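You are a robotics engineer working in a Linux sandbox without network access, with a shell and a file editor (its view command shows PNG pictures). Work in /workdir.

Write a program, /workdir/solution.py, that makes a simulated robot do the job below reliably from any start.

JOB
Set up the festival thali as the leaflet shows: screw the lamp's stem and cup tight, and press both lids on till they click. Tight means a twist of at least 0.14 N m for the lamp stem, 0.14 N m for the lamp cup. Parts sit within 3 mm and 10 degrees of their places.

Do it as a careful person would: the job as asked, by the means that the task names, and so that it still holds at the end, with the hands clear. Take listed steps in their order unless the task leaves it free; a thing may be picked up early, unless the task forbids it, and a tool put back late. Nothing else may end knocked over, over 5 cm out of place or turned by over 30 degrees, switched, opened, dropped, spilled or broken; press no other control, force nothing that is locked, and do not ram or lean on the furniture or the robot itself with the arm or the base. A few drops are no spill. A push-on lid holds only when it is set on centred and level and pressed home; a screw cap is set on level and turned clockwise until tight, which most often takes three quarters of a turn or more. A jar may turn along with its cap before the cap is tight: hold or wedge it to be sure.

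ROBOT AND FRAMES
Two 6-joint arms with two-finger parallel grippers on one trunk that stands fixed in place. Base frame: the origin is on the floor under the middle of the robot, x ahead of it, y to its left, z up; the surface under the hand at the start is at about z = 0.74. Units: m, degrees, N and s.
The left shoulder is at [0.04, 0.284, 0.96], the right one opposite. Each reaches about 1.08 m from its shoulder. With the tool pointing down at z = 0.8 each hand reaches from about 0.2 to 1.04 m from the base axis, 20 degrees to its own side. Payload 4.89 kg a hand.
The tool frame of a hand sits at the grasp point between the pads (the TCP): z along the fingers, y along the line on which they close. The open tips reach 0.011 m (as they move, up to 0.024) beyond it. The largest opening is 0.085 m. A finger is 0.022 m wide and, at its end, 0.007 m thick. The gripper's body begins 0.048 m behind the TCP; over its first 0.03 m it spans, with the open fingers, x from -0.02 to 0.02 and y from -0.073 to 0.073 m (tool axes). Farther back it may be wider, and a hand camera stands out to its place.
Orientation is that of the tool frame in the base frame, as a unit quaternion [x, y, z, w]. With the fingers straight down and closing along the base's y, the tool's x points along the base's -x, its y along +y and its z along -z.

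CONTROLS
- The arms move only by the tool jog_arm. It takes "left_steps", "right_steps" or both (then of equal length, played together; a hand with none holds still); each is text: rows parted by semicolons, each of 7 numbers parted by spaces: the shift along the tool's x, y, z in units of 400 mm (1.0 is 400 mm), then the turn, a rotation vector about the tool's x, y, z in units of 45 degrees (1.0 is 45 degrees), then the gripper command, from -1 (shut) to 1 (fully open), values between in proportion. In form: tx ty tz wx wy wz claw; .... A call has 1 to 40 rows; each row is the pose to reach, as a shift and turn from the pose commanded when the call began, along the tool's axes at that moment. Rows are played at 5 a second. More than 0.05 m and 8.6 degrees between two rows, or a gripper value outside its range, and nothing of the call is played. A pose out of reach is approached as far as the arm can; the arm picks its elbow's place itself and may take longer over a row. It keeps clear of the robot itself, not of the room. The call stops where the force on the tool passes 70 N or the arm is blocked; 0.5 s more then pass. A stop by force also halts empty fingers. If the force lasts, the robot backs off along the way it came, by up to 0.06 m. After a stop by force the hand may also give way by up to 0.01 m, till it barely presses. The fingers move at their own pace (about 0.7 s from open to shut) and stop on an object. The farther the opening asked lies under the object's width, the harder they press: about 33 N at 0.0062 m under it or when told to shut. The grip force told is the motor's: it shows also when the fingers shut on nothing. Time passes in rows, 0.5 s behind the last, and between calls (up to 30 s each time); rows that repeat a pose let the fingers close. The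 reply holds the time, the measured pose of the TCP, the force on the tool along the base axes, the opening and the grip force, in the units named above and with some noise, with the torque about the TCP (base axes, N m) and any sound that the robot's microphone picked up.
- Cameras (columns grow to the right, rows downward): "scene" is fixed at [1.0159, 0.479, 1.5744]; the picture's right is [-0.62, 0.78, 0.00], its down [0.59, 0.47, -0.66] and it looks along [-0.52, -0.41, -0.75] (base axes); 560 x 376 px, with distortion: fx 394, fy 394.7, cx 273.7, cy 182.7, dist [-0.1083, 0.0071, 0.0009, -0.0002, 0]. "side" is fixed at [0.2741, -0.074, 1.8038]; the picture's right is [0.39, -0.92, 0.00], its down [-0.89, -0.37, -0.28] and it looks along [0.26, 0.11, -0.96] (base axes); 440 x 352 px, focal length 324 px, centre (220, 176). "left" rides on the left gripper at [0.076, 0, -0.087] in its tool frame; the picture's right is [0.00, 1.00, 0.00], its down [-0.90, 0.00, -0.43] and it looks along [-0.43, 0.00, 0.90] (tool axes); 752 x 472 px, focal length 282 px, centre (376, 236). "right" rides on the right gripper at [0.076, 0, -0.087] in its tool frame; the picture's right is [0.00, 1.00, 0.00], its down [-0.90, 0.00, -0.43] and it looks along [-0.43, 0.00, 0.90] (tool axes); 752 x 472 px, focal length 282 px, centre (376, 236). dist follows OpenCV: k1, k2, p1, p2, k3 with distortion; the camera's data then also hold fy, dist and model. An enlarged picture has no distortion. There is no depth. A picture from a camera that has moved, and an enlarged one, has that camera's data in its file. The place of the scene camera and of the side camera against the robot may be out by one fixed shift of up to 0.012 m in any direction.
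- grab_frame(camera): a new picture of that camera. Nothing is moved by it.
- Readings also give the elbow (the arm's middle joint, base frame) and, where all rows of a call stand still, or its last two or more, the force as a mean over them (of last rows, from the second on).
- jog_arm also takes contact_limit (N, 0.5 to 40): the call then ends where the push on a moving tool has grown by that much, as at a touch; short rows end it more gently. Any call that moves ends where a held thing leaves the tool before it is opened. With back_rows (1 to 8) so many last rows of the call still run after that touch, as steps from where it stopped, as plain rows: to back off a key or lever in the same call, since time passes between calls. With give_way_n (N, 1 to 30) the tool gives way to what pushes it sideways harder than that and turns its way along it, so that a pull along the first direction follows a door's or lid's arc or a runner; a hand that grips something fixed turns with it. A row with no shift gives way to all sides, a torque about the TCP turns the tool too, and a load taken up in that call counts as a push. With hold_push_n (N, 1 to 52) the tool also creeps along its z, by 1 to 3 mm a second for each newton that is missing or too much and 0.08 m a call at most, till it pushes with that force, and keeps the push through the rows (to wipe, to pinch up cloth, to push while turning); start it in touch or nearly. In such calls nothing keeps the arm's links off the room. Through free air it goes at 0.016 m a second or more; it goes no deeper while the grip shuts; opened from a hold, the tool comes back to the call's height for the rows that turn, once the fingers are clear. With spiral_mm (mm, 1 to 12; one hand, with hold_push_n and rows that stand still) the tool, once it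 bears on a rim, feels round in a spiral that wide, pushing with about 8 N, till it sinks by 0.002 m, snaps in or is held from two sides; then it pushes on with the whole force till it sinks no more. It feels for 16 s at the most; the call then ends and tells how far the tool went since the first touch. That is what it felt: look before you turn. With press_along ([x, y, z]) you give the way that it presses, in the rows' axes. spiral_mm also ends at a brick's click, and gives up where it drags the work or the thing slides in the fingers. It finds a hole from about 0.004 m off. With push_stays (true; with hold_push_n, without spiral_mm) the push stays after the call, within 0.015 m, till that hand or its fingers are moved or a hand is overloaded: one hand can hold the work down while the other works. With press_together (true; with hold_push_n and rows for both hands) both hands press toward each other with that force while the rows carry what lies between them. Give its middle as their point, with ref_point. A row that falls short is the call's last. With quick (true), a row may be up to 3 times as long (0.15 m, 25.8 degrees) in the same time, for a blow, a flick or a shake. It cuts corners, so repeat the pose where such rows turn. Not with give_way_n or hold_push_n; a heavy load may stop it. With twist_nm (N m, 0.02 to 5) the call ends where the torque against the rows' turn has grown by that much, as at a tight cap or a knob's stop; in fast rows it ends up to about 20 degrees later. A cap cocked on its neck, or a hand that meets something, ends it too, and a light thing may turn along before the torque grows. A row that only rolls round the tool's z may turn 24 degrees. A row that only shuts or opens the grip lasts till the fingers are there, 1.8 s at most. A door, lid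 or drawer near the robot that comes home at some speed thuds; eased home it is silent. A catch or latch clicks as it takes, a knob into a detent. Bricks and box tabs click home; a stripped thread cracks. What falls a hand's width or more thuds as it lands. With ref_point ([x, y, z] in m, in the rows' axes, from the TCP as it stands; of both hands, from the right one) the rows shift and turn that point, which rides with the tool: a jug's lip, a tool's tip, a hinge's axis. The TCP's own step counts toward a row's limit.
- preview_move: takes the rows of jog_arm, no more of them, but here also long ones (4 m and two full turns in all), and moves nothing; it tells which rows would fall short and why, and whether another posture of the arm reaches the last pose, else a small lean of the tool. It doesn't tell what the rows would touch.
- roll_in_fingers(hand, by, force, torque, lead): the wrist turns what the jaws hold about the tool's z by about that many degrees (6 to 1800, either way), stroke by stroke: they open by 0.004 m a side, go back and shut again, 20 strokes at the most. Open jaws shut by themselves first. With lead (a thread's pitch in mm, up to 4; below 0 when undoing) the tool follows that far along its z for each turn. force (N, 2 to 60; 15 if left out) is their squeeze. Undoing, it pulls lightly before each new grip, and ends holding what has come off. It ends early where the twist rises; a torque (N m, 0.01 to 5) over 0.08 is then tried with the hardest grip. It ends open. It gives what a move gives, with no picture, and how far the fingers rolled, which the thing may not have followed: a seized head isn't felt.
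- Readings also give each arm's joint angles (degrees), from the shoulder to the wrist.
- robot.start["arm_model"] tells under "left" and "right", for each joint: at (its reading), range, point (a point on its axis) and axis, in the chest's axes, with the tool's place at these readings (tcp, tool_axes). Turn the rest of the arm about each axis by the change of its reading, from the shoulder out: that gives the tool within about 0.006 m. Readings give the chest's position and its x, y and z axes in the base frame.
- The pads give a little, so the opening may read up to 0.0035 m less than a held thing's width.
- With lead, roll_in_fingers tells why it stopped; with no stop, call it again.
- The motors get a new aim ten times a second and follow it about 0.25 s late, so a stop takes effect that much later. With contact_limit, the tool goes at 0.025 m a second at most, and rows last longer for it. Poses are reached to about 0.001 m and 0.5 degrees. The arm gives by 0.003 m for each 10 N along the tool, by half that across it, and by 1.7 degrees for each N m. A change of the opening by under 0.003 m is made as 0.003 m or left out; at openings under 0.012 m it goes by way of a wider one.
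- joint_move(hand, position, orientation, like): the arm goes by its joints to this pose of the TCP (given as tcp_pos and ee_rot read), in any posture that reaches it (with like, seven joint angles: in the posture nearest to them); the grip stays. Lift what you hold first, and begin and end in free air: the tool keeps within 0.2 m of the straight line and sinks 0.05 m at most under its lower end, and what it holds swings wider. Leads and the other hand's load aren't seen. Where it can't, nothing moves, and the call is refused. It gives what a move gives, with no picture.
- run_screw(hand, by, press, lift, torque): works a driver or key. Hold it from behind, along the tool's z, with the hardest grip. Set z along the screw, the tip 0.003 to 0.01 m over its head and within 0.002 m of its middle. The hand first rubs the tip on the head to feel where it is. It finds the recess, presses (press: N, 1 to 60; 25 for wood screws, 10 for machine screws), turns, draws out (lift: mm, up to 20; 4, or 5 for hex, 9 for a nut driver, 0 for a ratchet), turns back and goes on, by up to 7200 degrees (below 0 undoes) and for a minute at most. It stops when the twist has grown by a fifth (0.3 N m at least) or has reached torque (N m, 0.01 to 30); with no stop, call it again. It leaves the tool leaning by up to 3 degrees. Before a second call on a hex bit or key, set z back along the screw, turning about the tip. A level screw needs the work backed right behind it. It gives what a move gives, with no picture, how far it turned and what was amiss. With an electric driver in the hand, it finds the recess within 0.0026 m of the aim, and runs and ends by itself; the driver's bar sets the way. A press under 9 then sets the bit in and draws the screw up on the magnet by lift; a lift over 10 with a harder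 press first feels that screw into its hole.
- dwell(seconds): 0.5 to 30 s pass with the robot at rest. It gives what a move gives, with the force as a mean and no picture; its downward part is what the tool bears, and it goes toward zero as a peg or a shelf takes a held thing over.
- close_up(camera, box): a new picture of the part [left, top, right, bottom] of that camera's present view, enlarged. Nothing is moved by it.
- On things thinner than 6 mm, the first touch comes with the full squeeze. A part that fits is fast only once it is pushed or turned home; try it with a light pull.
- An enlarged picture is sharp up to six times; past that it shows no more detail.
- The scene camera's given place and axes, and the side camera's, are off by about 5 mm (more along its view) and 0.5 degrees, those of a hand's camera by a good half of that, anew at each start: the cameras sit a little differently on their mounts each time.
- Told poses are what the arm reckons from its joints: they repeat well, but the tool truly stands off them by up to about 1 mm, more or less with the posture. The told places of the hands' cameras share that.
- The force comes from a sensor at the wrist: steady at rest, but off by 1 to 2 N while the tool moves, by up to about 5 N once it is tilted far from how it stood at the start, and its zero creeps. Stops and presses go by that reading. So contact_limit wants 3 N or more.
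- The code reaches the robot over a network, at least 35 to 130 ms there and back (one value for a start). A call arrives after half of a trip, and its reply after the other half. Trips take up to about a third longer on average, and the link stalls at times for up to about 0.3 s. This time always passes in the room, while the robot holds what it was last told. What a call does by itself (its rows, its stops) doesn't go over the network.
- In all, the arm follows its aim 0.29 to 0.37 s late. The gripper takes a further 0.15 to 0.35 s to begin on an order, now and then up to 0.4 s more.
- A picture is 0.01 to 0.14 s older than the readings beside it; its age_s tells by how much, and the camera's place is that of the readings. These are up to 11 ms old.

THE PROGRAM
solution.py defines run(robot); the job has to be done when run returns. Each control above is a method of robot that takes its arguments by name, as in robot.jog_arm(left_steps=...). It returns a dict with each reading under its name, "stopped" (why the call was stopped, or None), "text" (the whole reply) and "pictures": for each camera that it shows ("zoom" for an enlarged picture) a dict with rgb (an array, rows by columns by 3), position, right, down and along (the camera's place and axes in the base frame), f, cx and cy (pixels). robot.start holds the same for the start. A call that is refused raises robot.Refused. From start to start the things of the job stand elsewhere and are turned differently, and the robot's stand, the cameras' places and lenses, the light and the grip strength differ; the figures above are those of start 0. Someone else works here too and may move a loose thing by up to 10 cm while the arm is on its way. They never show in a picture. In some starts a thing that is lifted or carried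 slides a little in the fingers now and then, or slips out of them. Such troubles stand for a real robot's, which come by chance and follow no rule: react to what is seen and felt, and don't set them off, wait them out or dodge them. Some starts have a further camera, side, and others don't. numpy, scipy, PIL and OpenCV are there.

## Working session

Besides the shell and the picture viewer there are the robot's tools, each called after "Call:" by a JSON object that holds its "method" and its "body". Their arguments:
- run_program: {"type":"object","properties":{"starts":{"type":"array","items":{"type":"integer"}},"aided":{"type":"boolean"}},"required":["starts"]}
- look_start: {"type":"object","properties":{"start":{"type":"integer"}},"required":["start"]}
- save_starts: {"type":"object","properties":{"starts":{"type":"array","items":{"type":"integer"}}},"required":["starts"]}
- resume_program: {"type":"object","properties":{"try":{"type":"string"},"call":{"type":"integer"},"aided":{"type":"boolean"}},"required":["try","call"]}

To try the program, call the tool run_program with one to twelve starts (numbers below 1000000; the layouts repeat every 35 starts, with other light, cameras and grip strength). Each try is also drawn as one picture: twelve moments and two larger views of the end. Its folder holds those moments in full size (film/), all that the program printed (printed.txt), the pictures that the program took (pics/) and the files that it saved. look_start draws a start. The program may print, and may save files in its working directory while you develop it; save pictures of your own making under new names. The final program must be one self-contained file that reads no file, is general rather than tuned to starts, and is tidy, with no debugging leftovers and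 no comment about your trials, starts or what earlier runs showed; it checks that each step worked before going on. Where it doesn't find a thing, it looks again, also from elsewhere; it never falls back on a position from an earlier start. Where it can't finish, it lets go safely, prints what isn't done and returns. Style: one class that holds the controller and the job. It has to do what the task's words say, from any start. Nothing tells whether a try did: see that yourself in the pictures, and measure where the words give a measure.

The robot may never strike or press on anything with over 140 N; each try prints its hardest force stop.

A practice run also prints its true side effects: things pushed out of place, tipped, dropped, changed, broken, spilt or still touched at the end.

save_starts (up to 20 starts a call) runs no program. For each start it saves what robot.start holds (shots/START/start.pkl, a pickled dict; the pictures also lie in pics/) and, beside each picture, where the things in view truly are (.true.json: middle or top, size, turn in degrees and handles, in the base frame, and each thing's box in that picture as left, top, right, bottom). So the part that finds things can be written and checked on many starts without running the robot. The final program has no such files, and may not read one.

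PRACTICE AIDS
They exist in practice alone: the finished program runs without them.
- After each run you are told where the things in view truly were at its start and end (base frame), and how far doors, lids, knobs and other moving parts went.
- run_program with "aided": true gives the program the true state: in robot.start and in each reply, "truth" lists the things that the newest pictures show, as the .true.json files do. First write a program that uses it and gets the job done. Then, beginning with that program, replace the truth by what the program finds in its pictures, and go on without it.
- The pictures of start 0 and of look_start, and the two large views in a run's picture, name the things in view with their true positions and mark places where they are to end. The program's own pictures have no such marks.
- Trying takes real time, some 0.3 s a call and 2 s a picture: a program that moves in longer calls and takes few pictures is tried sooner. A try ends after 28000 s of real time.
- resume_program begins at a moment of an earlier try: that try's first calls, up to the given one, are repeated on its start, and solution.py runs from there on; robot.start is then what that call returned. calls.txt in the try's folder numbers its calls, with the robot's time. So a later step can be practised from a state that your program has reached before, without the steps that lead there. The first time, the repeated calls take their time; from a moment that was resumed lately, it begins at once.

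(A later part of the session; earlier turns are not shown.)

Call:
{"method": "run_program", "body": {"starts": [56], "aided": true}}

```text
start 56: the program ran to its end; ended at 2947 s after 2765 calls; force stops 0; side effects: none; picture: runs/015_start56/film.png
truly, at the start (base frame, m): tea light middle [0.52, -0.074, 0.757], turned 26.0 degrees; powder pot middle [0.673, -0.23, 0.765], turned -67.0 degrees; rice pot middle [0.793, 0.31, 0.765], turned -45.0 degrees; copper urn middle [0.747, -0.264, 0.778], turned 164.0 degrees; leaf crown middle [0.7, 0.376, 0.771], turned 150.0 degrees; model coconut middle [0.825, -0.134, 0.775], turned -99.0 degrees; hand bell middle [0.748, -0.12, 0.787], turned -133.0 degrees; sweet bowl middle [0.75, 0.492, 0.76], turned 58.0 degrees; laddoo sweet middle [0.584, -0.349, 0.758], turned -6.0 degrees; lamp stem middle [0.586, 0.394, 0.764], turned -113.0 degrees; lamp cup middle [0.718, 0.601, 0.75], turned 68.0 degrees; powder pot lid middle [0.825, 0.469, 0.762], turned -96.0 degrees; rice pot lid middle [0.651, -0.144, 0.762], turned -160.0 degrees; thali plate middle [0.685, 0.12, 0.757], turned -90.0 degrees; green project board middle [0.675, 0.12, 0.744], turned -90.0 degrees
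truly, at the end (base frame, m): tea light middle [0.493, -0.159, 0.748], turned 136.0 degrees; powder pot middle [0.675, -0.23, 0.765], turned -67.0 degrees; rice pot middle [0.811, 0.334, 0.765], turned -56.0 degrees; copper urn middle [0.749, -0.264, 0.778], turned 164.0 degrees; leaf crown middle [0.73, 0.527, 0.77], turned 53.0 degrees; model coconut middle [0.826, -0.134, 0.775], turned -98.0 degrees; hand bell middle [0.749, -0.12, 0.787], turned -132.0 degrees; sweet bowl middle [0.772, 0.538, 0.756], turned 16.0 degrees; laddoo sweet middle [0.584, -0.349, 0.758], turned -6.0 degrees; lamp stem middle [0.554, 0.46, 0.795], turned -65.0 degrees; lamp cup middle [0.718, 0.601, 0.75], turned 68.0 degrees; powder pot lid middle [0.823, 0.469, 0.762], turned -95.0 degrees; rice pot lid middle [0.652, -0.145, 0.762], turned -160.0 degrees
[2474] install stem: the jaws do not feel it
[2552] install stem: the plate is not where it was
[2594] install stem: the plate is not where it was
[2635] install stem: the plate is not where it was
[2676] install stem: the plate is not where it was
[2719] install stem: the plate is not where it was
[2738] install stem: the plate is not found
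[2762] install stem: it is not where it was
[2764] Giving up: 8 attempts failed
[2765] Not done: stem, cup, bowl, rice pot, powder pot, laddoo, rice lid, powder lid, bell, urn, tea light, crown, coconut.
```

```bash
cd /workdir; wc -l runs/015_start56/log.txt; grep -v '    rec ' runs/015_start56/log.txt | sed -n '16,85p' | cut -c1-215
```

```text
1430 runs/015_start56/log.txt
  30   51    3     mount [-0.5 -1.9  1.5] [0.14, 0.2, -0.2] [685.6 120.4 754.3] 0.00067 [0.685, 0.12, 0.757]
  32   55    3     outline [675.7 119.9 749.3] -0.0 s0.74 [([0.675, 0.12, 0.744], -90.0), ([1.018, 0.069, 0.873], -108.0)]
  32   55    4     outline [1021.8   70.8  740.3] -17.3 s0.64 [([0.675, 0.12, 0.744], -90.0), ([1.018, 0.069, 0.873], -108.0)]
  32   55    4 survey right left
  51   58   22 survey left right
  70   79   28 install right stem
  70   79   28 survey right left (0, 0)
  86   89   29 inspect left stem
  90   98   30   grip None
  90   98   31   grip lean 39 slope 0.00 w 27.7 open 46 twist -66 phi 60 rest 0
  93  104   32     fol stem v65 e0.78 p1.81 ev1.64 sure 3 [587.4 395.6 763. ] tilt 99 err [ 1.4  1.6 -1. ] true tilt 99
  94  104   32     jog {'contact_limit': 5} [585.5 391.8 776.2] F [1.6, 0.5, -0.5] w 0.0464 0.1 |  | 
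  98  111   32   closed 0.0275 30.3 for 27.7
  99  111   32     fol stem v66 e0.66 p1.81 ev1.05 sure 6 [588.1 394.8 763.3] tilt 99 err [ 1.1  0.8 -0.7] true tilt 99
  99  111   32   held [-20.7  -0.2  27.4] lean 59.7 bias -0.9
  99  111   32 set_aside left
 102  118   32     fol stem v67 e0.54 p1.81 ev0.82 sure 3 [575.7 399.4 793.8] tilt 0 err [-0.3 -0.6 -0.2] true tilt 0
 102  118   32   held [-20.5  -0.3  27.4] lean 59.7 bias -0.9
 103  120   32 put_down_here left
 104  120   32     jog {'contact_limit': 4} [587.2 406.2 789.3] F [-1.9, -1.4, -2.1] w 0.0275 30.1 |  | 
 105  121   32     jog {'contact_limit': 4} [587.  406.1 781. ] F [-1.5, -1.3, -0.5] w 0.0275 29.2 | stopped in row 12 (left hand): the force on the tool changed by as much as was asked; the  | stopped in row 12 (le
 108  128   32 inspect left stem
 112  137   33   grip lean 0 slope 0.00 w 27.7 open 46 twist 13 phi 0 rest None
 117  143   33     fol stem v70 e0.77 p1.80 ev1.62 sure 3 [576.3 399.7 778. ] tilt 0 err [ 0.3 -0.3 -1. ] true tilt 0
 118  143   33     jog {'contact_limit': 5} [576.8 399.7 794.8] F [-0.1, 0.4, 0.4] w 0.0464 0.0 |  | 
 122  151   33   closed 0.0275 29.6 for 27.7
 123  151   33     fol stem v71 e0.74 p1.80 ev1.44 sure 6 [576.1 399.8 778.2] tilt 1 err [ 0.1 -0.2 -0.8] true tilt 0
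 123  151   33   held [ 0.9  0.2 47.8] lean 0.4 bias -0.3
 123  151   33 seat left
 125  155   34     fol stem v72 e0.72 p1.16 ev1.13 sure 3 [599.  119.5 806.1] tilt 0 err [ 1.  -0.5 -0.9] true tilt 1
 125  155   34   held [ 0.7  0.1 48. ] lean 0.4 bias -0.3
 126  155   34     plate [685.2 120.1 753.8] yaw 0.09 tilt 0.00 s0.67
 130  159   34     jog {'contact_limit': 4} [600.1 119.6 805.2] F [-1.4, -1.2, -0.2] w 0.0275 30.4 | stopped in row 18 (left hand): the force on the tool changed by as much as was asked; the  | stopped in row 18 (le
 130  163   34   lowered [-0.1 -0.  -1. ] True
 130  163   34 screw left
 138  174   34   torque 0.020 twist -168
 139  176   34   closed 0.0281 29.5 for 27.7
 140  176   34     jog {'twist_nm': 0.1} [598.8 120.  803.3] F [-0.2, 0.0, 0.1] w 0.0275 30.0 |  | 
 148  196   34   torque 0.003 twist -168
 149  198   34   closed 0.0281 29.8 for 27.7
 150  198   34     jog {'twist_nm': 0.1} [599.  119.9 802.6] F [-0.4, 0.5, -0.2] w 0.0281 29.9 |  | 
 157  217   34   torque 0.023 twist -168
 158  219   34   closed 0.0275 30.5 for 27.7
 159  219   34     jog {'twist_nm': 0.1} [598.7 120.1 801.2] F [-0.3, 1.2, 0.0] w 0.0275 29.6 |  | 
 165  236   34   torque 0.003 twist -168
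 166  238   34   closed 0.0275 29.0 for 27.7
 167  238   34     jog {'twist_nm': 0.1} [599.2 119.9 800.1] F [0.4, -0.1, 0.3] w 0.0275 29.5 |  | 
 175  258   34   torque 0.013 twist -168
 176  260   34   closed 0.0281 30.0 for 27.7
 177  260   34     jog {'twist_nm': 0.1} [599.  119.7 800. ] F [-0.8, -0.1, 0.0] w 0.0281 30.3 | stopped in row 9 (left hand): the torque grew by the amount asked; the commanded pose is n | stopped in row 9 (left ha
 180  266   34   torque -0.143 twist -87
 181  266   34     jog {'twist_nm': 0.1} [599.  119.7 800. ] F [0.3, 0.3, -0.1] w 0.0281 29.5 | stopped in row 2 (left hand): the torque grew by the amount asked; the commanded pose is n | stopped in row 2 (left han
 184  270   34   torque -0.140 twist -86
 185  270   34     jog {'twist_nm': 0.1} [599.  119.7 800. ] F [0.0, 0.1, -0.2] w 0.0281 30.2 | stopped in row 2 (left hand): the torque grew by the amount asked; the commanded pose is n | stopped in row 2 (left han
 188  274   34   torque -0.200 twist -84
 189  274   34     jog {'twist_nm': 0.1} [599.  119.7 800. ] F [0.3, 0.2, -0.1] w 0.0281 29.7 | stopped in row 2 (left hand): the torque grew by the amount asked; the commanded pose is n | stopped in row 2 (left han
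 192  278   34   torque -0.193 twist -82
 193  278   34     jog {'twist_nm': 0.1} [599.  119.7 800. ] F [0.0, 0.1, 0.0] w 0.0281 29.9 | stopped in row 2 (left hand): the torque grew by the amount asked; the commanded pose is n | stopped in row 2 (left hand
 196  282   34   torque -0.097 twist -81
 197  282   34     jog {'twist_nm': 0.1} [599.  119.7 800. ] F [-0.2, 0.4, 0.2] w 0.0281 29.6 | stopped in row 2 (left hand): the torque grew by the amount asked; the commanded pose is n | stopped in row 2 (left han
 200  287   34   torque -0.203 twist -80
 201  287   34     jog {'twist_nm': 0.1} [599.  119.7 800. ] F [0.1, 0.0, -0.4] w 0.0275 29.2 | stopped in row 2 (left hand): the torque grew by the amount asked; the commanded pose is n | stopped in row 2 (left han
 204  291   34   torque -0.153 twist -79
 205  291   34     jog {'twist_nm': 0.1} [599.  119.7 800. ] F [-0.2, 0.1, 0.1] w 0.0275 29.6 | stopped in row 2 (left hand): the torque grew by the amount asked; the commanded pose is n | stopped in row 2 (left han
 208  295   34   torque -0.107 twist -77
 209  295   34     jog {'twist_nm': 0.1} [599.  119.7 800. ] F [-0.1, 0.2, 0.0] w 0.0275 29.7 | stopped in row 2 (left hand): the torque grew by the amount asked; the commanded pose is n | stopped in row 2 (left han
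 212  299   34   torque -0.133 twist -76
 213  299   34     jog {'twist_nm': 0.1} [598.9 119.7 800. ] F [-0.3, 0.2, -0.4] w 0.0275 30.1 | stopped in row 2 (left hand): the torque grew by the amount asked; the commanded pose is n | stopped in row 2 (left ha
 216  303   34   torque -0.193 twist -75
 217  303   34     jog {'twist_nm': 0.1} [598.9 119.7 800. ] F [-0.1, 0.8, -0.2] w 0.0275 29.8 | stopped in row 2 (left hand): the torque grew by the amount asked; the commanded pose is n | stopped in row 2 (left ha
```

View /workdir/runs/015_start56/film.png

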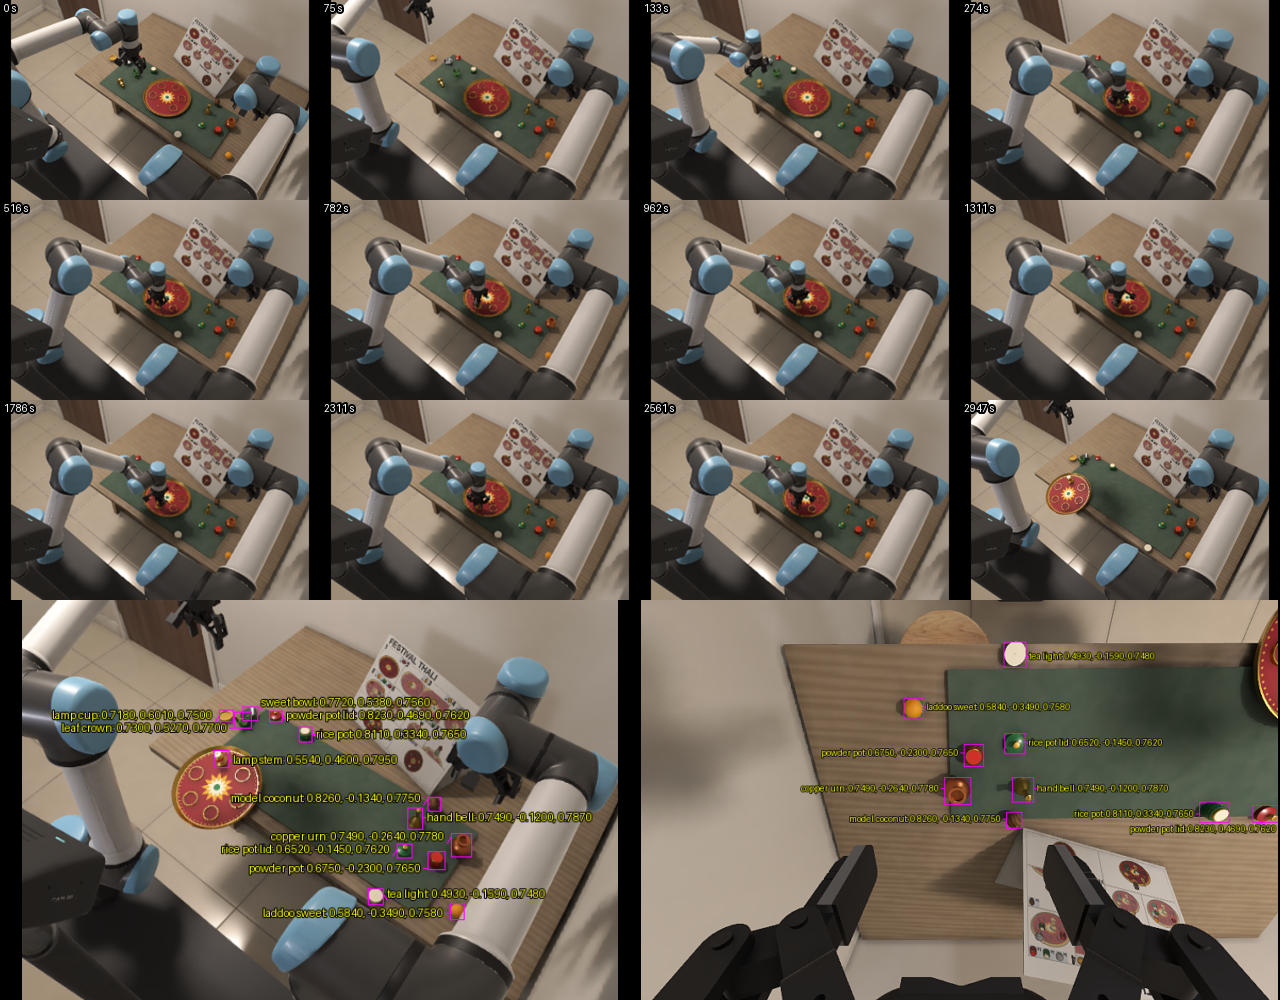

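```bash
cd /workdir && grep -m1 'torque grew' runs/015_start56/log.txt | cut -c100-520; grep -v '    rec \|  torque\|twist_nm' runs/015_start56/log.txt | awk '$1>2400' | head -42 | cut -c1-170; grep '    rec ' runs/015_start56/log.txt | awk '$1<90' | cut -c15-125 | grep -v UNSURE; grep -c '    rec ' runs/015_start56/log.txt
```

```text
opped in row 9 (left hand): the torque grew by the amount asked; the commanded pose is n | stopped in row 9 (left hand): the torque grew by the amount asked; the commanded pose is now the measured one
2474 2639   40 PRINT install stem: the jaws do not feel it
2474 2639   40 let_go_safely left
2476 2642   40 install left stem
2476 2642   40 survey left left (0, 0)
2491 2648   41 survey left right (0, 0)
2505 2653   42 search_plate right stem
2534 2670   45 inspect left stem
2538 2677   45   grip lean 0 slope 0.00 w 27.7 open 46 twist -27 phi 0 rest None
2543 2685   46     fol stem v127 e0.77 p1.22 ev1.33 sure 6 [610.1 162.9 784.1] tilt 1 err [ 0.1 -0.1  0.1] true tilt 0
2544 2685   46     jog {'contact_limit': 5} [611.1 163.2 800.7] F [-0.7, 0.4, 0.4] w 0.0464 0.0 |  | 
2548 2693   46   closed 0.0281 30.1 for 27.7
2549 2693   46     fol stem v128 e0.74 p1.15 ev1.16 sure 6 [610.6 163.  783.5] tilt 1 err [ 0.6  0.  -0.5] true tilt 0
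2549 2693   46   held [-0.2 -0.2 47.5] lean 0.8 bias -1.0
2549 2693   46 seat left
2551 2695   46     fol stem v129 e0.64 p0.90 ev0.83 sure 6 [606.2 117.8 803.6] tilt 5 err [ 1.2 -0.2 -1.4] true tilt 6
2551 2695   46   held [-3.5 -0.2 50.2] lean 5.2 bias -1.0
2552 2695   46     plate [689.2 118.6 766.5] yaw -5.68 tilt 0.00 s0.14
2552 2695   46 PRINT install stem: the plate is not where it was
2552 2695   46 let_go_safely left
2552 2695   46 set_aside left
2554 2699   47     fol stem v131 e0.72 p0.94 ev1.04 sure 6 [616.  320.  794.4] tilt 3 err [ 1.  -0.  -0.6] true tilt 3
2554 2699   47   held [-2.   0.1 49.3] lean 7.2 bias -1.0
2555 2700   47 put_down_here left
2556 2700   47     jog {'contact_limit': 4} [605.9 321.3 806.5] F [-2.1, 2.3, -4.7] w 0.0281 29.4 |  | 
2557 2702   47     jog {'contact_limit': 4} [606.7 321.2 803.8] F [-0.8, 1.0, -5.2] w 0.0281 30.2 | stopped in row 6 (left hand): the force on the tool changed by as much
2562 2711   47 find_plate left
2565 2714   47     plate [671.6 255.2 754.8] yaw 12.07 tilt 0.12 s0.84
2565 2714   47 install left stem
2565 2714   47 survey left left (0, 0)
2576 2718   51 inspect left stem
2580 2730   52   grip lean 0 slope 0.00 w 27.7 open 46 twist -56 phi 0 rest None
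2585 2738   52     fol stem v146 e0.78 p0.99 ev1.28 sure 3 [614.9 320.6 783.5] tilt 0 err [ 0.9 -0.4 -0.5] true tilt 0
2586 2738   52     jog {'contact_limit': 5} [615.3 321.  801.4] F [-0.5, 0.4, 0.6] w 0.0461 0.1 |  | 
2590 2746   52   closed 0.0281 29.8 for 27.7
2591 2746   52     fol stem v147 e0.75 p1.14 ev1.21 sure 3 [615.  320.7 783.4] tilt 0 err [ 1.  -0.3 -0.6] true tilt 0
2591 2746   52   held [-0.3 -0.6 47.5] lean 0.5 bias -0.5
2591 2746   52 seat left
2593 2749   53     fol stem v148 e0.69 p0.95 ev0.98 sure 6 [589.  238.  807.6] tilt 6 err [ 1.   0.  -0.4] true tilt 6
2593 2749   53   held [ 2.1  1.7 47.1] lean 5.4 bias -0.5
2594 2749   53     plate [666.8 237.3 740.6] yaw 2.76 tilt 0.00 s0.05
2594 2749   53 PRINT install stem: the plate is not where it was
2594 2749   53 let_go_safely left
     rec stem v16 e0.64 p0.55 ev0.59 sure 6 [716.5 591.3 768.8] tilt 156 err [130.5 197.3   4.8] true tilt 99
     rec cup v16 e0.79 p0.56 ev1.34 sure 4 [718.8 600.8 749.9] tilt 0 err [ 0.8 -0.2 -0.1] true tilt 0
     rec rice pot v16 e0.65 p0.16 ev0.47 sure 6 [715.5 599.5 761.9] tilt 151 err [-77.5 289.5  -3.1] true tilt 
     rec powder pot v16 e0.64 p0.21 ev0.47 sure 6 [716.7 599.7 761.4] tilt 154 err [ 43.7 829.7  -3.6] true til
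     rec laddoo v16 e0.57 p1.24 ev0.63 sure 6 [718.2 600.6 758.1] tilt 146 err [134.2 949.6   0.1] true tilt 0
     rec bell v16 e0.64 p0.66 ev0.62 sure 6 [720.6 592.6 773. ] tilt 147 err [-27.4 712.6 -14. ] true tilt 0
     rec tea light v16 e0.67 p1.14 ev0.99 sure 4 [718.9 600.8 748.1] tilt 0 err [198.9 674.8  -8.9] true tilt 0
     rec stem v17 e0.73 p1.71 ev1.52 sure 6 [587.9 394.3 764.1] tilt 99 err [1.9 0.3 0.1] true tilt 99
     rec bowl v18 e0.88 p1.75 ev2.57 sure 4 [751.  492.3 760.9] tilt 0 err [1.  0.3 0.9] true tilt 0
     rec powder lid v19 e0.84 p1.57 ev1.60 sure 4 [826.  469.3 762.3] tilt 0 err [1.  0.3 0.3] true tilt 0
     rec stem v20 e0.74 p1.70 ev1.52 sure 6 [588.  394.3 764. ] tilt 99 err [2.  0.3 0. ] true tilt 99
     rec rice pot v22 e0.68 p1.51 ev1.46 sure 4 [794.1 310.6 765.6] tilt 0 err [1.1 0.6 0.6] true tilt 0
     rec crown v23 e0.75 p1.81 ev1.95 sure 4 [703.9 374.6 771. ] tilt 0 err [ 3.9 -1.4 -0. ] true tilt 0
     rec bowl v25 e0.47 p1.79 ev0.86 sure 6 [848.8 736.3 769.6] tilt 119 err [ 98.8 244.3   9.6] true tilt 0
     rec tea light v25 e0.54 p1.77 ev0.48 sure 6 [850.5 730.7 760.7] tilt 118 err [330.5 804.7   3.7] true tilt
     rec laddoo v33 e0.71 p1.55 ev1.05 sure 4 [ 585.6 -349.   758.2] tilt 0 err [ 1.6 -0.   0.2] true tilt 0
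     rec laddoo v34 e0.49 p1.78 ev0.66 sure 6 [522.2 -75.  767.1] tilt 158 err [-61.8 274.    9.1] true tilt 0
     rec urn v35 e0.66 p1.75 ev2.15 sure 4 [ 748.1 -263.1  778.4] tilt 0 err [1.1 0.9 0.4] true tilt 0
     rec rice lid v37 e0.74 p1.54 ev1.37 sure 4 [ 651.9 -143.5  762.4] tilt 0 err [0.9 0.5 0.4] true tilt 0
     rec powder pot v38 e0.78 p1.62 ev1.73 sure 4 [ 674.1 -229.3  765.7] tilt 0 err [1.1 0.7 0.7] true tilt 0
     rec bell v41 e0.79 p1.79 ev1.66 sure 4 [ 749.1 -119.1  787. ] tilt 0 err [ 1.1  0.9 -0. ] true tilt 0
90
```

```bash
cd /workdir && wc -l src/*.py && ls runs dev
```

```text
   51 src/a_head.py
   57 src/b_parts.py
  303 src/c_geom.py
  414 src/d_vision.py
  168 src/e_plan.py
  776 src/f_class.py
 1769 total
dev:
build.py
cal.py
col.py
corr.pkl
data.py
dbg.py
fitall.py
fits.pkl
hooks.py
leaf.py
leaf2.py
lib.py
mk.py
mont.py
off.py
prof.py
prop.py
rec.py
rect.py
rect2.py
summ.py
t1.py
t2.py
t3.py
truths.py
vis.py
vw.py
xlib.py

runs:
003_start0
004_start0
005_start21
006_start21
007_start37
007_start38
007_start44
007_start45
007_start63
007_start69
008_start21
009_start21
010_start21
011_start21
012_start56
013_start56
014_start56
015_start56
```

```bash
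cd /workdir && cat src/a_head.py src/b_parts.py src/c_geom.py
```

```text
"""Sets up the festival thali with two arms and their hand cameras.

Each part is known by its shape and paint, and is found by fitting that model to close-ups.
It is stood upright if it lies, measured again in the fingers, seated by feel and then looked at.

Lengths are in metres unless a table says millimetres. A pose is a 4 x 4 matrix. The frame of a
part has its origin in the middle of its foot and z along its axis.
"""
from functools import lru_cache
from itertools import combinations, product
from types import SimpleNamespace

import cv2
import numpy as np
from scipy.optimize import least_squares
from scipy.spatial.distance import cdist
from scipy.spatial.transform import Rotation

MM = 0.001
UP = np.array([0.0, 0.0, 1.0])
DOWN = np.diag([-1.0, 1.0, -1.0])

# ------------------------------------------------------------------------------------- the job

# The parts in the leaflet's order, in degrees and mm:
#   place    bearing of the part's place on the plate
#   on       the part that carries it
#   foot     height of its foot over the plate's floor when it is home
#   short    how far short of home it is set down or let go
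#   tips     height of the fingertips over its foot while it is held
#   squeeze  how far under its width the jaws are driven
#   fixing   screwed tight, pressed home, set down by feel, or eased in where the fingers cannot follow
COLUMNS = ("place", "on", "foot", "short", "tips", "squeeze", "fixing")
JOB = {name: SimpleNamespace(**dict(zip(COLUMNS, row))) for name, *row in [
    ("stem", 180, None, 0, 4.4, 23, 15, "screw"),
    ("cup", 180, "stem", 52.2, 4.4, 9, 15, "screw"),
    ("bowl", -60, None, 0, 0, 12, 15, "set"),
    ("rice pot", -120, None, 0, 0, 10, 15, "set"),
    ("powder pot", 120, None, 0, 0, 10, 15, "set"),
    ("laddoo", -60, "bowl", 4.3, 3.7, 15, 1.7, "ease"),
    ("rice lid", -120, "rice pot", 26, 2, 14.5, 15, "press"),
    ("powder lid", 120, "powder pot", 26, 2, 14.5, 15, "press"),
    ("bell", 60, None, 0, 0, 52, 15, "set"),
    ("urn", 0, None, 0, 0, 18, 15, "set"),
    ("tea light", 180, "cup", 65.3, 0, 7.5, 3, "set"),
    ("crown", 0, "urn", 49.5, 0, 15, 4, "set"),
    ("coconut", 0, "crown", 61, 3, 23, 8, "ease"),
]}
LEAF_BEARING = -90
TIGHT, THREAD_PITCH = 0.21, 0.001
SOFT_FOOD_LIMIT = 6.0

# ------------------------------------------------------------------------------------- the kit

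# Outlines of the turned parts from the foot up: radius and height in mm. A word names the paint
# of the stretches that follow it.
POT = "{0} 0,0 19,0 19.8,.9 19.8,26 brass 16.4,26 16.4,30.8 15.4,32.1 {1} 14.4,32.1 0,32.1"
LID = ("{0} 0,7 16.7,7 16.7,.9 17.8,0 19.9,0 19.9,8.8 10.7,13.2 brass 5.2,13.2 5.2,17 6.8,17.9 6.8,24.5 "
       "5.6,26 0,26")
OUTLINES = {
    "stem": "brass 0,9 3.3,9 3.3,0 18.9,0 18.9,8.1 7,15.8 7,22.2 13.9,26.1 13.9,38.3 7,42.2 7,48.3 "
            "11,52.2 2.8,52.2 2.8,60 0,60",
    "cup": "brass 0,9 3.2,9 3.2,0 11.9,0 14.4,3.2 22.9,9.1 23.8,12.1 23.8,18.3 23.5,19.1 20.5,19.1 "
           "19.6,17.9 19.6,13.1 0,13.1",
    "bowl": "steel 0,0 19.8,0 19.8,6.9 26.3,12.2 27.5,22.4 25.3,22.4 15.5,4.3 0,4.3",
    "rice pot": POT.format("green", "white"),
    "powder pot": POT.format("red", "powder"),
    "laddoo": "white 0,0 13.4,0 18.2,13 orange 17.1,13 17.7,18.6 17,23 15.2,27.2 12.5,30.8 8.8,33.6 "
              "4.6,35.4 0,36",
    "rice lid": LID.format("green"),
    "powder lid": LID.format("red"),
    "bell": "brass 0,0 19.8,0 19.8,5.3 15.3,13.9 13.4,27.7 5.8,34.9 4.9,40 4.9,60 7.5,62.9 7.5,69.5 "
            "2,75.8 0,75.8",
    "urn": "copper 0,0 19.6,0 19.6,7.9 23.4,12.4 25.9,17.1 red 28.1,21.6 copper 28.1,27.7 26.6,32.3 "
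           "24.4,37.3 20.7,42 15.9,45.8 15.9,53 19,57 19,57.7 13.3,57.7 12.5,48.1 0,48.1",
    "tea light": "steel 0,0 18.9,0 white 18.9,15.7 0,15.7",
    "crown": "leaf 0,0 9.9,0 11.7,1.2 11.7,8.3 17.7,8.3 17.7,19.6 12.8,19.6 11.3,18.4 11.3,12.6 0,12.6",
    "coconut": "brown 0,0 10.7,0 10.7,9.1 14.1,12.8 16.2,17.4 17.2,21.9 17.3,26.5 16.4,30.9 14.6,35.1 "
               "12,38.8 8.4,42.4 5.9,45.2 2,52.9 0,52.9",
}
# A leaf of the crown in mm: radius and height of its root, its lean in degrees, its thickness, and
# its half widths along its length.
LEAF_ROOT, LEAF_LEAN, LEAF_THICKNESS = (17, 16), 22.8, 1.5
LEAF_WIDTHS = [(0, 3.4), (9, 7.5), (19.8, 5), (29.3, 0.2)]
# Each paint's hues, from glossy to matt, and their scatter. A hue is the pair log(red / green),
# log(blue / green), counted from the hue of the board. The last two paints are the background.
HUES = {
    "brass": ((0.22, -0.38), (0.46, -0.75), 0.11),
    "steel": ((0.10, 0.22), (0.18, 0.10), 0.035),
    "white": ((0.12, 0.12), (0.22, 0.04), 0.035),
    "green": ((-0.12, -0.16), (-0.85, -0.45), 0.07),
    "leaf": ((-0.07, -0.12), (-0.55, -0.90), 0.055),
    "red": ((0.55, 0.06), (1.70, 0.22), 0.10),
    "powder": ((1.25, 0.02), (1.55, -0.05), 0.06),
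    "orange": ((0.50, -0.60), (0.58, -1.25), 0.05),
    "copper": ((0.60, -0.30), (1.10, -0.95), 0.06),
    "brown": ((0.45, -0.06), (0.58, -0.32), 0.04),
    "board": ((-0.03, 0.01), (0.03, 0.0), 0.03),
    "wood": ((0.23, 0.03), (0.35, -0.09), 0.03),
}
PAINTS = list(HUES)

# The plate's frame lies in the middle of its floor, with the stud on the side of -x.
PLATE_RADIUS, PLATE_FLOOR, PLATE_RIM = 0.14, 0.005, 0.011
SEAT_CIRCLE, RING_RADII, RING_HEIGHT = 0.086, (0.0207, 0.0237), 0.005
PETAL = [(50, 0, 0), (46, 2.1, 0), (42, 3.9, 0), (38, 5.4, 0), (34, 6.6, 0)]
BOARD_SIZE = np.array([0.32, 0.8, 0.009])
EASEL_SIZE = np.array([0.193, 0.42, 0.265])


# ------------------------------------------------------------------------------------ geometry

def length(vector):
    return float(np.linalg.norm(vector))


def unit(vector):
    return vector / np.maximum(np.linalg.norm(vector, axis=-1, keepdims=True), 1e-12)


def angle_between(a, b):
    return float(np.degrees(np.arccos(np.clip(unit(a) @ unit(b), -1, 1))))


def pose_of(place=(0, 0, 0), axes=np.eye(3)):
    pose = np.eye(4)
    pose[:3, :3], pose[:3, 3] = axes, place
    return pose


def turn(axis, degrees):
    """The rotation matrix about an axis."""
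    return Rotation.from_rotvec(unit(np.asarray(axis, float)) * degrees, degrees=True).as_matrix()


def swing(a, b):
    """The least rotation that takes direction a to direction b."""
    axis = np.cross(a, b)
    if np.linalg.norm(axis) < 1e-9:
        axis = np.cross(a, (0.6, 0.64, 0.48))
    return turn(axis, angle_between(a, b))


def apply(pose, points):
    return np.asarray(points) @ pose[:3, :3].T + pose[:3, 3]


def inverse(pose):
    return pose_of(-pose[:3, 3] @ pose[:3, :3], pose[:3, :3].T)


def shifted(pose, by):
    return pose_of(pose[:3, 3] + by, pose[:3, :3])


def turned(pose, rotation, about):
    return pose_of(about + rotation @ (pose[:3, 3] - about), rotation @ pose[:3, :3])


def tilt_of(pose):
    return angle_between(pose[:3, 2], UP)


def heading(degrees):
    """Level unit vectors at these angles from x."""
    angle = np.radians(degrees)
    return np.stack([np.cos(angle), np.sin(angle), np.zeros_like(angle)], -1)


def nearest_zero(degrees, period):
    """The angle, less as many periods as bring it nearest to zero."""
    return (degrees + period / 2) % period - period / 2


def bearing(vector):
    return float(np.degrees(np.arctan2(vector[1], vector[0])))


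# -------------------------------------------------------------------------------------- shapes
#
# A shape has wires and a skin. A wire row is a point of an edge, its tangent, the normals of the
# two faces that meet there and how clearly the edge shows when both are in view. A skin row is a
# surface point, its normal, its area and the number of its paint.

def wire_rows(points, tangents, face_a, face_b, clarity):
    columns = np.broadcast_arrays(points, tangents, face_a, face_b)
    return np.hstack([*columns, np.full((len(points), 1), clarity)])


def polygon_wires(corners, face, spacing):
    rows = []
    for a, b in zip(corners, np.roll(corners, -1, axis=0)):
        count = max(1, round(np.linalg.norm(b - a) / spacing))
        along = (np.arange(count)[:, None] + 0.5) / count
        rows.append(wire_rows(a + along * (b - a), unit(b - a), face, face, 1.0))
    return np.vstack(rows)


def circle_wires(middle, radius, count):
    angles = np.arange(count) * 360 / count
    return wire_rows(middle + radius * heading(angles), heading(angles + 90), UP, UP, 1.0)


def flat_shape(wires):
    """A shape that consists of lines alone."""
    return SimpleNamespace(wires=wires, outline=None, skin=None, leaves=[], middle=np.zeros(3))


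def parse_outline(text):
    corners, paints = [], []
    for word in text.split():
        if word in PAINTS:
            paint = PAINTS.index(word)
        else:
            corners.append([float(value) * MM for value in word.split(",")])
            paints.append(paint)
    return np.array(corners), paints[:-1]


def turned_shape(outline, paints, spacing=0.0022):
    steps = np.diff(outline, axis=0)
    normals = unit(steps[:, ::-1] * (1, -1))
    wires, skin = [], []

    def ring(radius, gap):
        count = max(6, round(2 * np.pi * radius / gap))
        return (np.arange(count) + 0.5) * 360 / count

    def spun(pair, angles):
        return pair[0] * heading(angles) + pair[1] * UP

    for k in range(1, len(outline) - 1):
        angles = ring(outline[k, 0], spacing)
        bend = angle_between(normals[k - 1], normals[k])
        clarity = 1.0 if paints[k - 1] != paints[k] else 0.5 * (bend > 40)
        wires.append(wire_rows(spun(outline[k], angles), heading(angles + 90),
                               spun(normals[k - 1], angles), spun(normals[k], angles), clarity))
    for start, step, normal, paint in zip(outline, steps, normals, paints):
        count = max(1, round(length(step) / 0.004))
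        for point in start + (np.arange(count)[:, None] + 0.5) / count * step:
            angles = ring(point[0], 0.005)
            area = 2 * np.pi * point[0] * length(step) / count / len(angles)
            skin.append(np.hstack([spun(point, angles), spun(normal, angles),
                                   np.tile((area, paint), (len(angles), 1))]))
    radius, height = outline.max(axis=0)
    solid = np.zeros((round(height / GRAIN) + 9, round(radius / GRAIN) + 9), np.uint8)
    mirrored = np.vstack([outline, outline[::-1] * (-1, 1)])
    cv2.fillPoly(solid, [np.round((mirrored / GRAIN + (0, 4)) * 16).astype(np.int32)], 1, shift=4)
    return SimpleNamespace(outline=outline, normals=normals, wires=np.vstack(wires), skin=np.vstack(skin),
                           solid=cv2.erode(solid, np.ones((5, 5), np.uint8)) > 0, leaves=[],
                           radius=radius, height=height, middle=height / 2 * UP)


def add_leaves(shape):
    widths = np.array(LEAF_WIDTHS) * MM
    corners = np.array([(0, width, along) for along, width in [*widths, *widths[::-1] * (1, -1)]])
    blade = np.array([(0, side * width, along) for side in (-0.6, 0, 0.6)
                      for along, width in (widths[1:] + widths[:-1]) / 2])
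    root = pose_of(np.insert(LEAF_ROOT, 1, 0) * MM, turn((0, 1, 0), LEAF_LEAN))
    for angle in range(0, 360, 72):
        leaf = pose_of(axes=turn(UP, angle)) @ root
        outline, face = apply(leaf, corners), leaf[:3, 0]
        shape.leaves.append((outline, face))
        for side in (face, -face):
            wires = polygon_wires(outline + side * LEAF_THICKNESS * MM / 2, side, 0.0022)
            wires[:, 9:] = np.column_stack([np.cross(wires[:, 3:6], face), np.full(len(wires), 0.2)])
            rest = np.tile([*side, 3.2e-5, PAINTS.index("leaf")], (len(blade), 1))
            shape.wires = np.vstack([shape.wires, wires])
            shape.skin = np.vstack([shape.skin, np.hstack([apply(leaf, blade), rest])])
    shape.radius, _, shape.height = apply(root, corners).max(axis=0)
    shape.middle = shape.height / 2 * UP


GRAIN = 0.0002


@lru_cache(maxsize=None)
def shape_of(name):
    shape = turned_shape(*parse_outline(OUTLINES[name]))
    if name == "crown":
        add_leaves(shape)
    shape.cloud = np.vstack([shape.wires[::2, :3], shape.skin[:, :3]])
    return shape


def hidden_by_shape(shape, points, eye):
    """Which points the shape hides from the eye; all is in the shape's own frame."""
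    rays = unit(eye - points)
    nearest = np.maximum(np.sum((shape.middle - points) * rays, axis=1) - 0.04, 0)
    reach = np.geomspace(0.001, 0.07, 22)
    samples = points[:, None] + (nearest[:, None] + reach)[..., None] * rays[:, None]
    rows, columns = shape.solid.shape
    row = np.clip(samples[..., 2] / GRAIN + 4.5, 0, rows - 1).astype(int)
    column = np.minimum(np.hypot(samples[..., 0], samples[..., 1]) / GRAIN + 0.5, columns - 1).astype(int)
    hidden = shape.solid[row, column].any(axis=1)
    for corners, face in shape.leaves:
        slope = rays @ face
        distance = (corners[0] - points) @ face / np.where(abs(slope) < 1e-6, 1e-6, slope)
        inward = np.cross(face, np.roll(corners, -1, axis=0) - corners)
        sides = (points + distance[:, None] * rays) @ inward.T - np.sum(inward * corners, axis=1)
        hidden |= (distance > 0.003) & ((sides > 0).all(axis=1) | (sides < 0).all(axis=1))
    return hidden


def edges_seen(shape, eye):
    """Points, tangents and weights of the edges that show from the eye. Edges that cover each other
    share their weight."""
    wires = shape.wires
    sight = eye - wires[:, :3]
    face_a, face_b = np.sum(sight * wires[:, 6:9], 1) > 0, np.sum(sight * wires[:, 9:12], 1) > 0
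    rows = np.hstack([wires[:, :6], np.where(face_a != face_b, 1.0, face_a * wires[:, 12])[:, None]])
    if shape.outline is not None:
        flanks = [rows]
        for a, b, (out, up) in zip(shape.outline, shape.outline[1:], shape.normals):
            cosine = (a[0] - up * (eye[2] - a[1]) / out) / (np.hypot(*eye[:2]) + 1e-9) if out > 0.01 else 1
            count = round(np.hypot(*(b - a)) / 0.0018)
            if abs(cosine) < 1 and count:
                line = a + (np.arange(count)[:, None] + 0.5) / count * (b - a)
                for way in heading(bearing(eye) + np.degrees(np.arccos(cosine)) * np.array([-1, 1])):
                    basis = np.array([way, UP])
                    flanks.append(np.hstack([line @ basis, np.tile([*unit(b - a) @ basis, 1], (count, 1))]))
        rows = np.vstack(flanks)
    rows = rows[rows[:, 6] > 0]
    if shape.outline is not None:
        rows = rows[~hidden_by_shape(shape, rows[:, :3], eye)]
    rays = unit(eye - rows[:, :3])
    weights = rows[:, 6] * np.linalg.norm(np.cross(rows[:, 3:6], rays), axis=1)
    if shape.outline is not None:
        apart = cdist(rays, rays, "sqeuclidean") * np.sum((eye - shape.middle) ** 2)
        weights /= np.maximum(1, np.exp(-apart / (2 * MM ** 2)) @ weights / 1.2)
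    return rows[:, :3], rows[:, 3:6], weights


def skin_seen(shape, eye):
    """Points, paints and apparent areas of the shape's skin that show from the eye."""
    facing = np.sum(unit(eye - shape.skin[:, :3]) * shape.skin[:, 3:6], axis=1)
    front = np.flatnonzero(facing > 0.2)
    front = front[~hidden_by_shape(shape, shape.skin[front, :3], eye)]
    return shape.skin[front, :3], shape.skin[front, 7].astype(int), shape.skin[front, 6] * facing[front]


def ring_marks(place):
    """The top of a ring at this bearing on the plate."""
    middle = SEAT_CIRCLE * heading(place) + RING_HEIGHT * UP
    return flat_shape(np.vstack([circle_wires(middle, radius, 24) for radius in RING_RADII]))


@lru_cache(maxsize=None)
def plate_marks(rings=False):
    """The print on the plate's floor and, if asked, the tops of its rings."""
    wires = [circle_wires(0.12 * way, 0.0022, 6) for way in heading(np.arange(0, 360, 6))]
    wires.append(circle_wires(np.zeros(3), 0.01, 24))
    petal = np.array(PETAL) * MM
    for angle, side in product(range(0, 360, 30), (-1, 1)):
        line = petal * (1, side, 1) @ turn(UP, angle).T
        wires.append(wire_rows((line[1:] + line[:-1]) / 2, unit(np.diff(line, axis=0)), UP, UP, 1.0))
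    if rings:
        wires += [ring_marks(place).wires for place in range(-120, 121, 60)]
    return flat_shape(np.vstack(wires))


@lru_cache(maxsize=None)
def board_outline():
    corners = np.array([(-1, -1, 0), (1, -1, 0), (1, 1, 0), (-1, 1, 0)]) * BOARD_SIZE / 2
    return flat_shape(polygon_wires(corners, UP, 0.008))


@lru_cache(maxsize=None)
def easel_outline():
    """The leaflet, which is the front of a tent; the tent's frame lies in the middle of its foot."""
    corners = np.array([(-0.5, -0.5, 0), (-0.5, 0.5, 0), (0, 0.5, 1), (0, -0.5, 1)]) * EASEL_SIZE
    return flat_shape(polygon_wires(corners, np.array([-0.94, 0, 0.34]), 0.008))


@lru_cache(maxsize=None)
def easel_cloud():
    """The tent, made a little larger than it is."""
    x, y = np.meshgrid(np.linspace(-0.5, 0.5, 101), np.linspace(-0.5, 0.5, 111))
    return np.stack([x, y, 1 - 2 * abs(x)], -1).reshape(-1, 3) * (EASEL_SIZE + 0.012)


# ------------------------------------------------------------------------------------ the hand

def tip_reach(opening):
    """How far the fingertips stand beyond the TCP."""
    return np.sqrt(0.05715 ** 2 - (opening / 2 - 0.0058) ** 2) - 0.0328


def hand_boxes(opening):
    """Low and high corners of boxes, in the tool frame, that enclose the hand. The pads come first."""
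    half, tip = opening / 2 / MM, tip_reach(opening) / MM
    finger = [(11, half, half + 7, tip - 38, tip),
              (8, half + 7, half + 13, tip - 42, tip - 6.5),
              (17, half, half + 22, tip - 52, tip - 38),
              (17, half, min(half + 36, 73), tip - 68, tip - 45),
              (19, 0, max(half + 31, 65), -96, tip - 68)]
    boxes = [((-x, min(side * a, side * b), back), (x, max(side * a, side * b), front))
             for x, a, b, back, front in finger for side in (-1, 1)]
    boxes += [((-20, -half - 5, -80), (20, half + 5, -46)), ((-40, -42, -190), (40, 42, -76)),
              ((40, -24, -126), (102, 24, -78)), ((-58, -24, -131), (-32, 24, -78)),
              ((-50, -50, -310), (50, 50, -190))]
    return np.array(boxes) * MM


def hidden_by_hand(points, eye, opening):
    """Which points the fingers hide from the eye; all is in the tool frame."""
    boxes = hand_boxes(opening)[:11] + np.array([[-0.0006], [0.0006]])
    rays = eye - points
    crossings = (boxes[None] - points[:, None, None]) / np.where(rays == 0, 1e-9, rays)[:, None, None]
    enter, leave = crossings.min(axis=2).max(axis=2), crossings.max(axis=2).min(axis=2)
    return ((enter < leave) & (leave > 0) & (enter < 1)).any(axis=1)
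```

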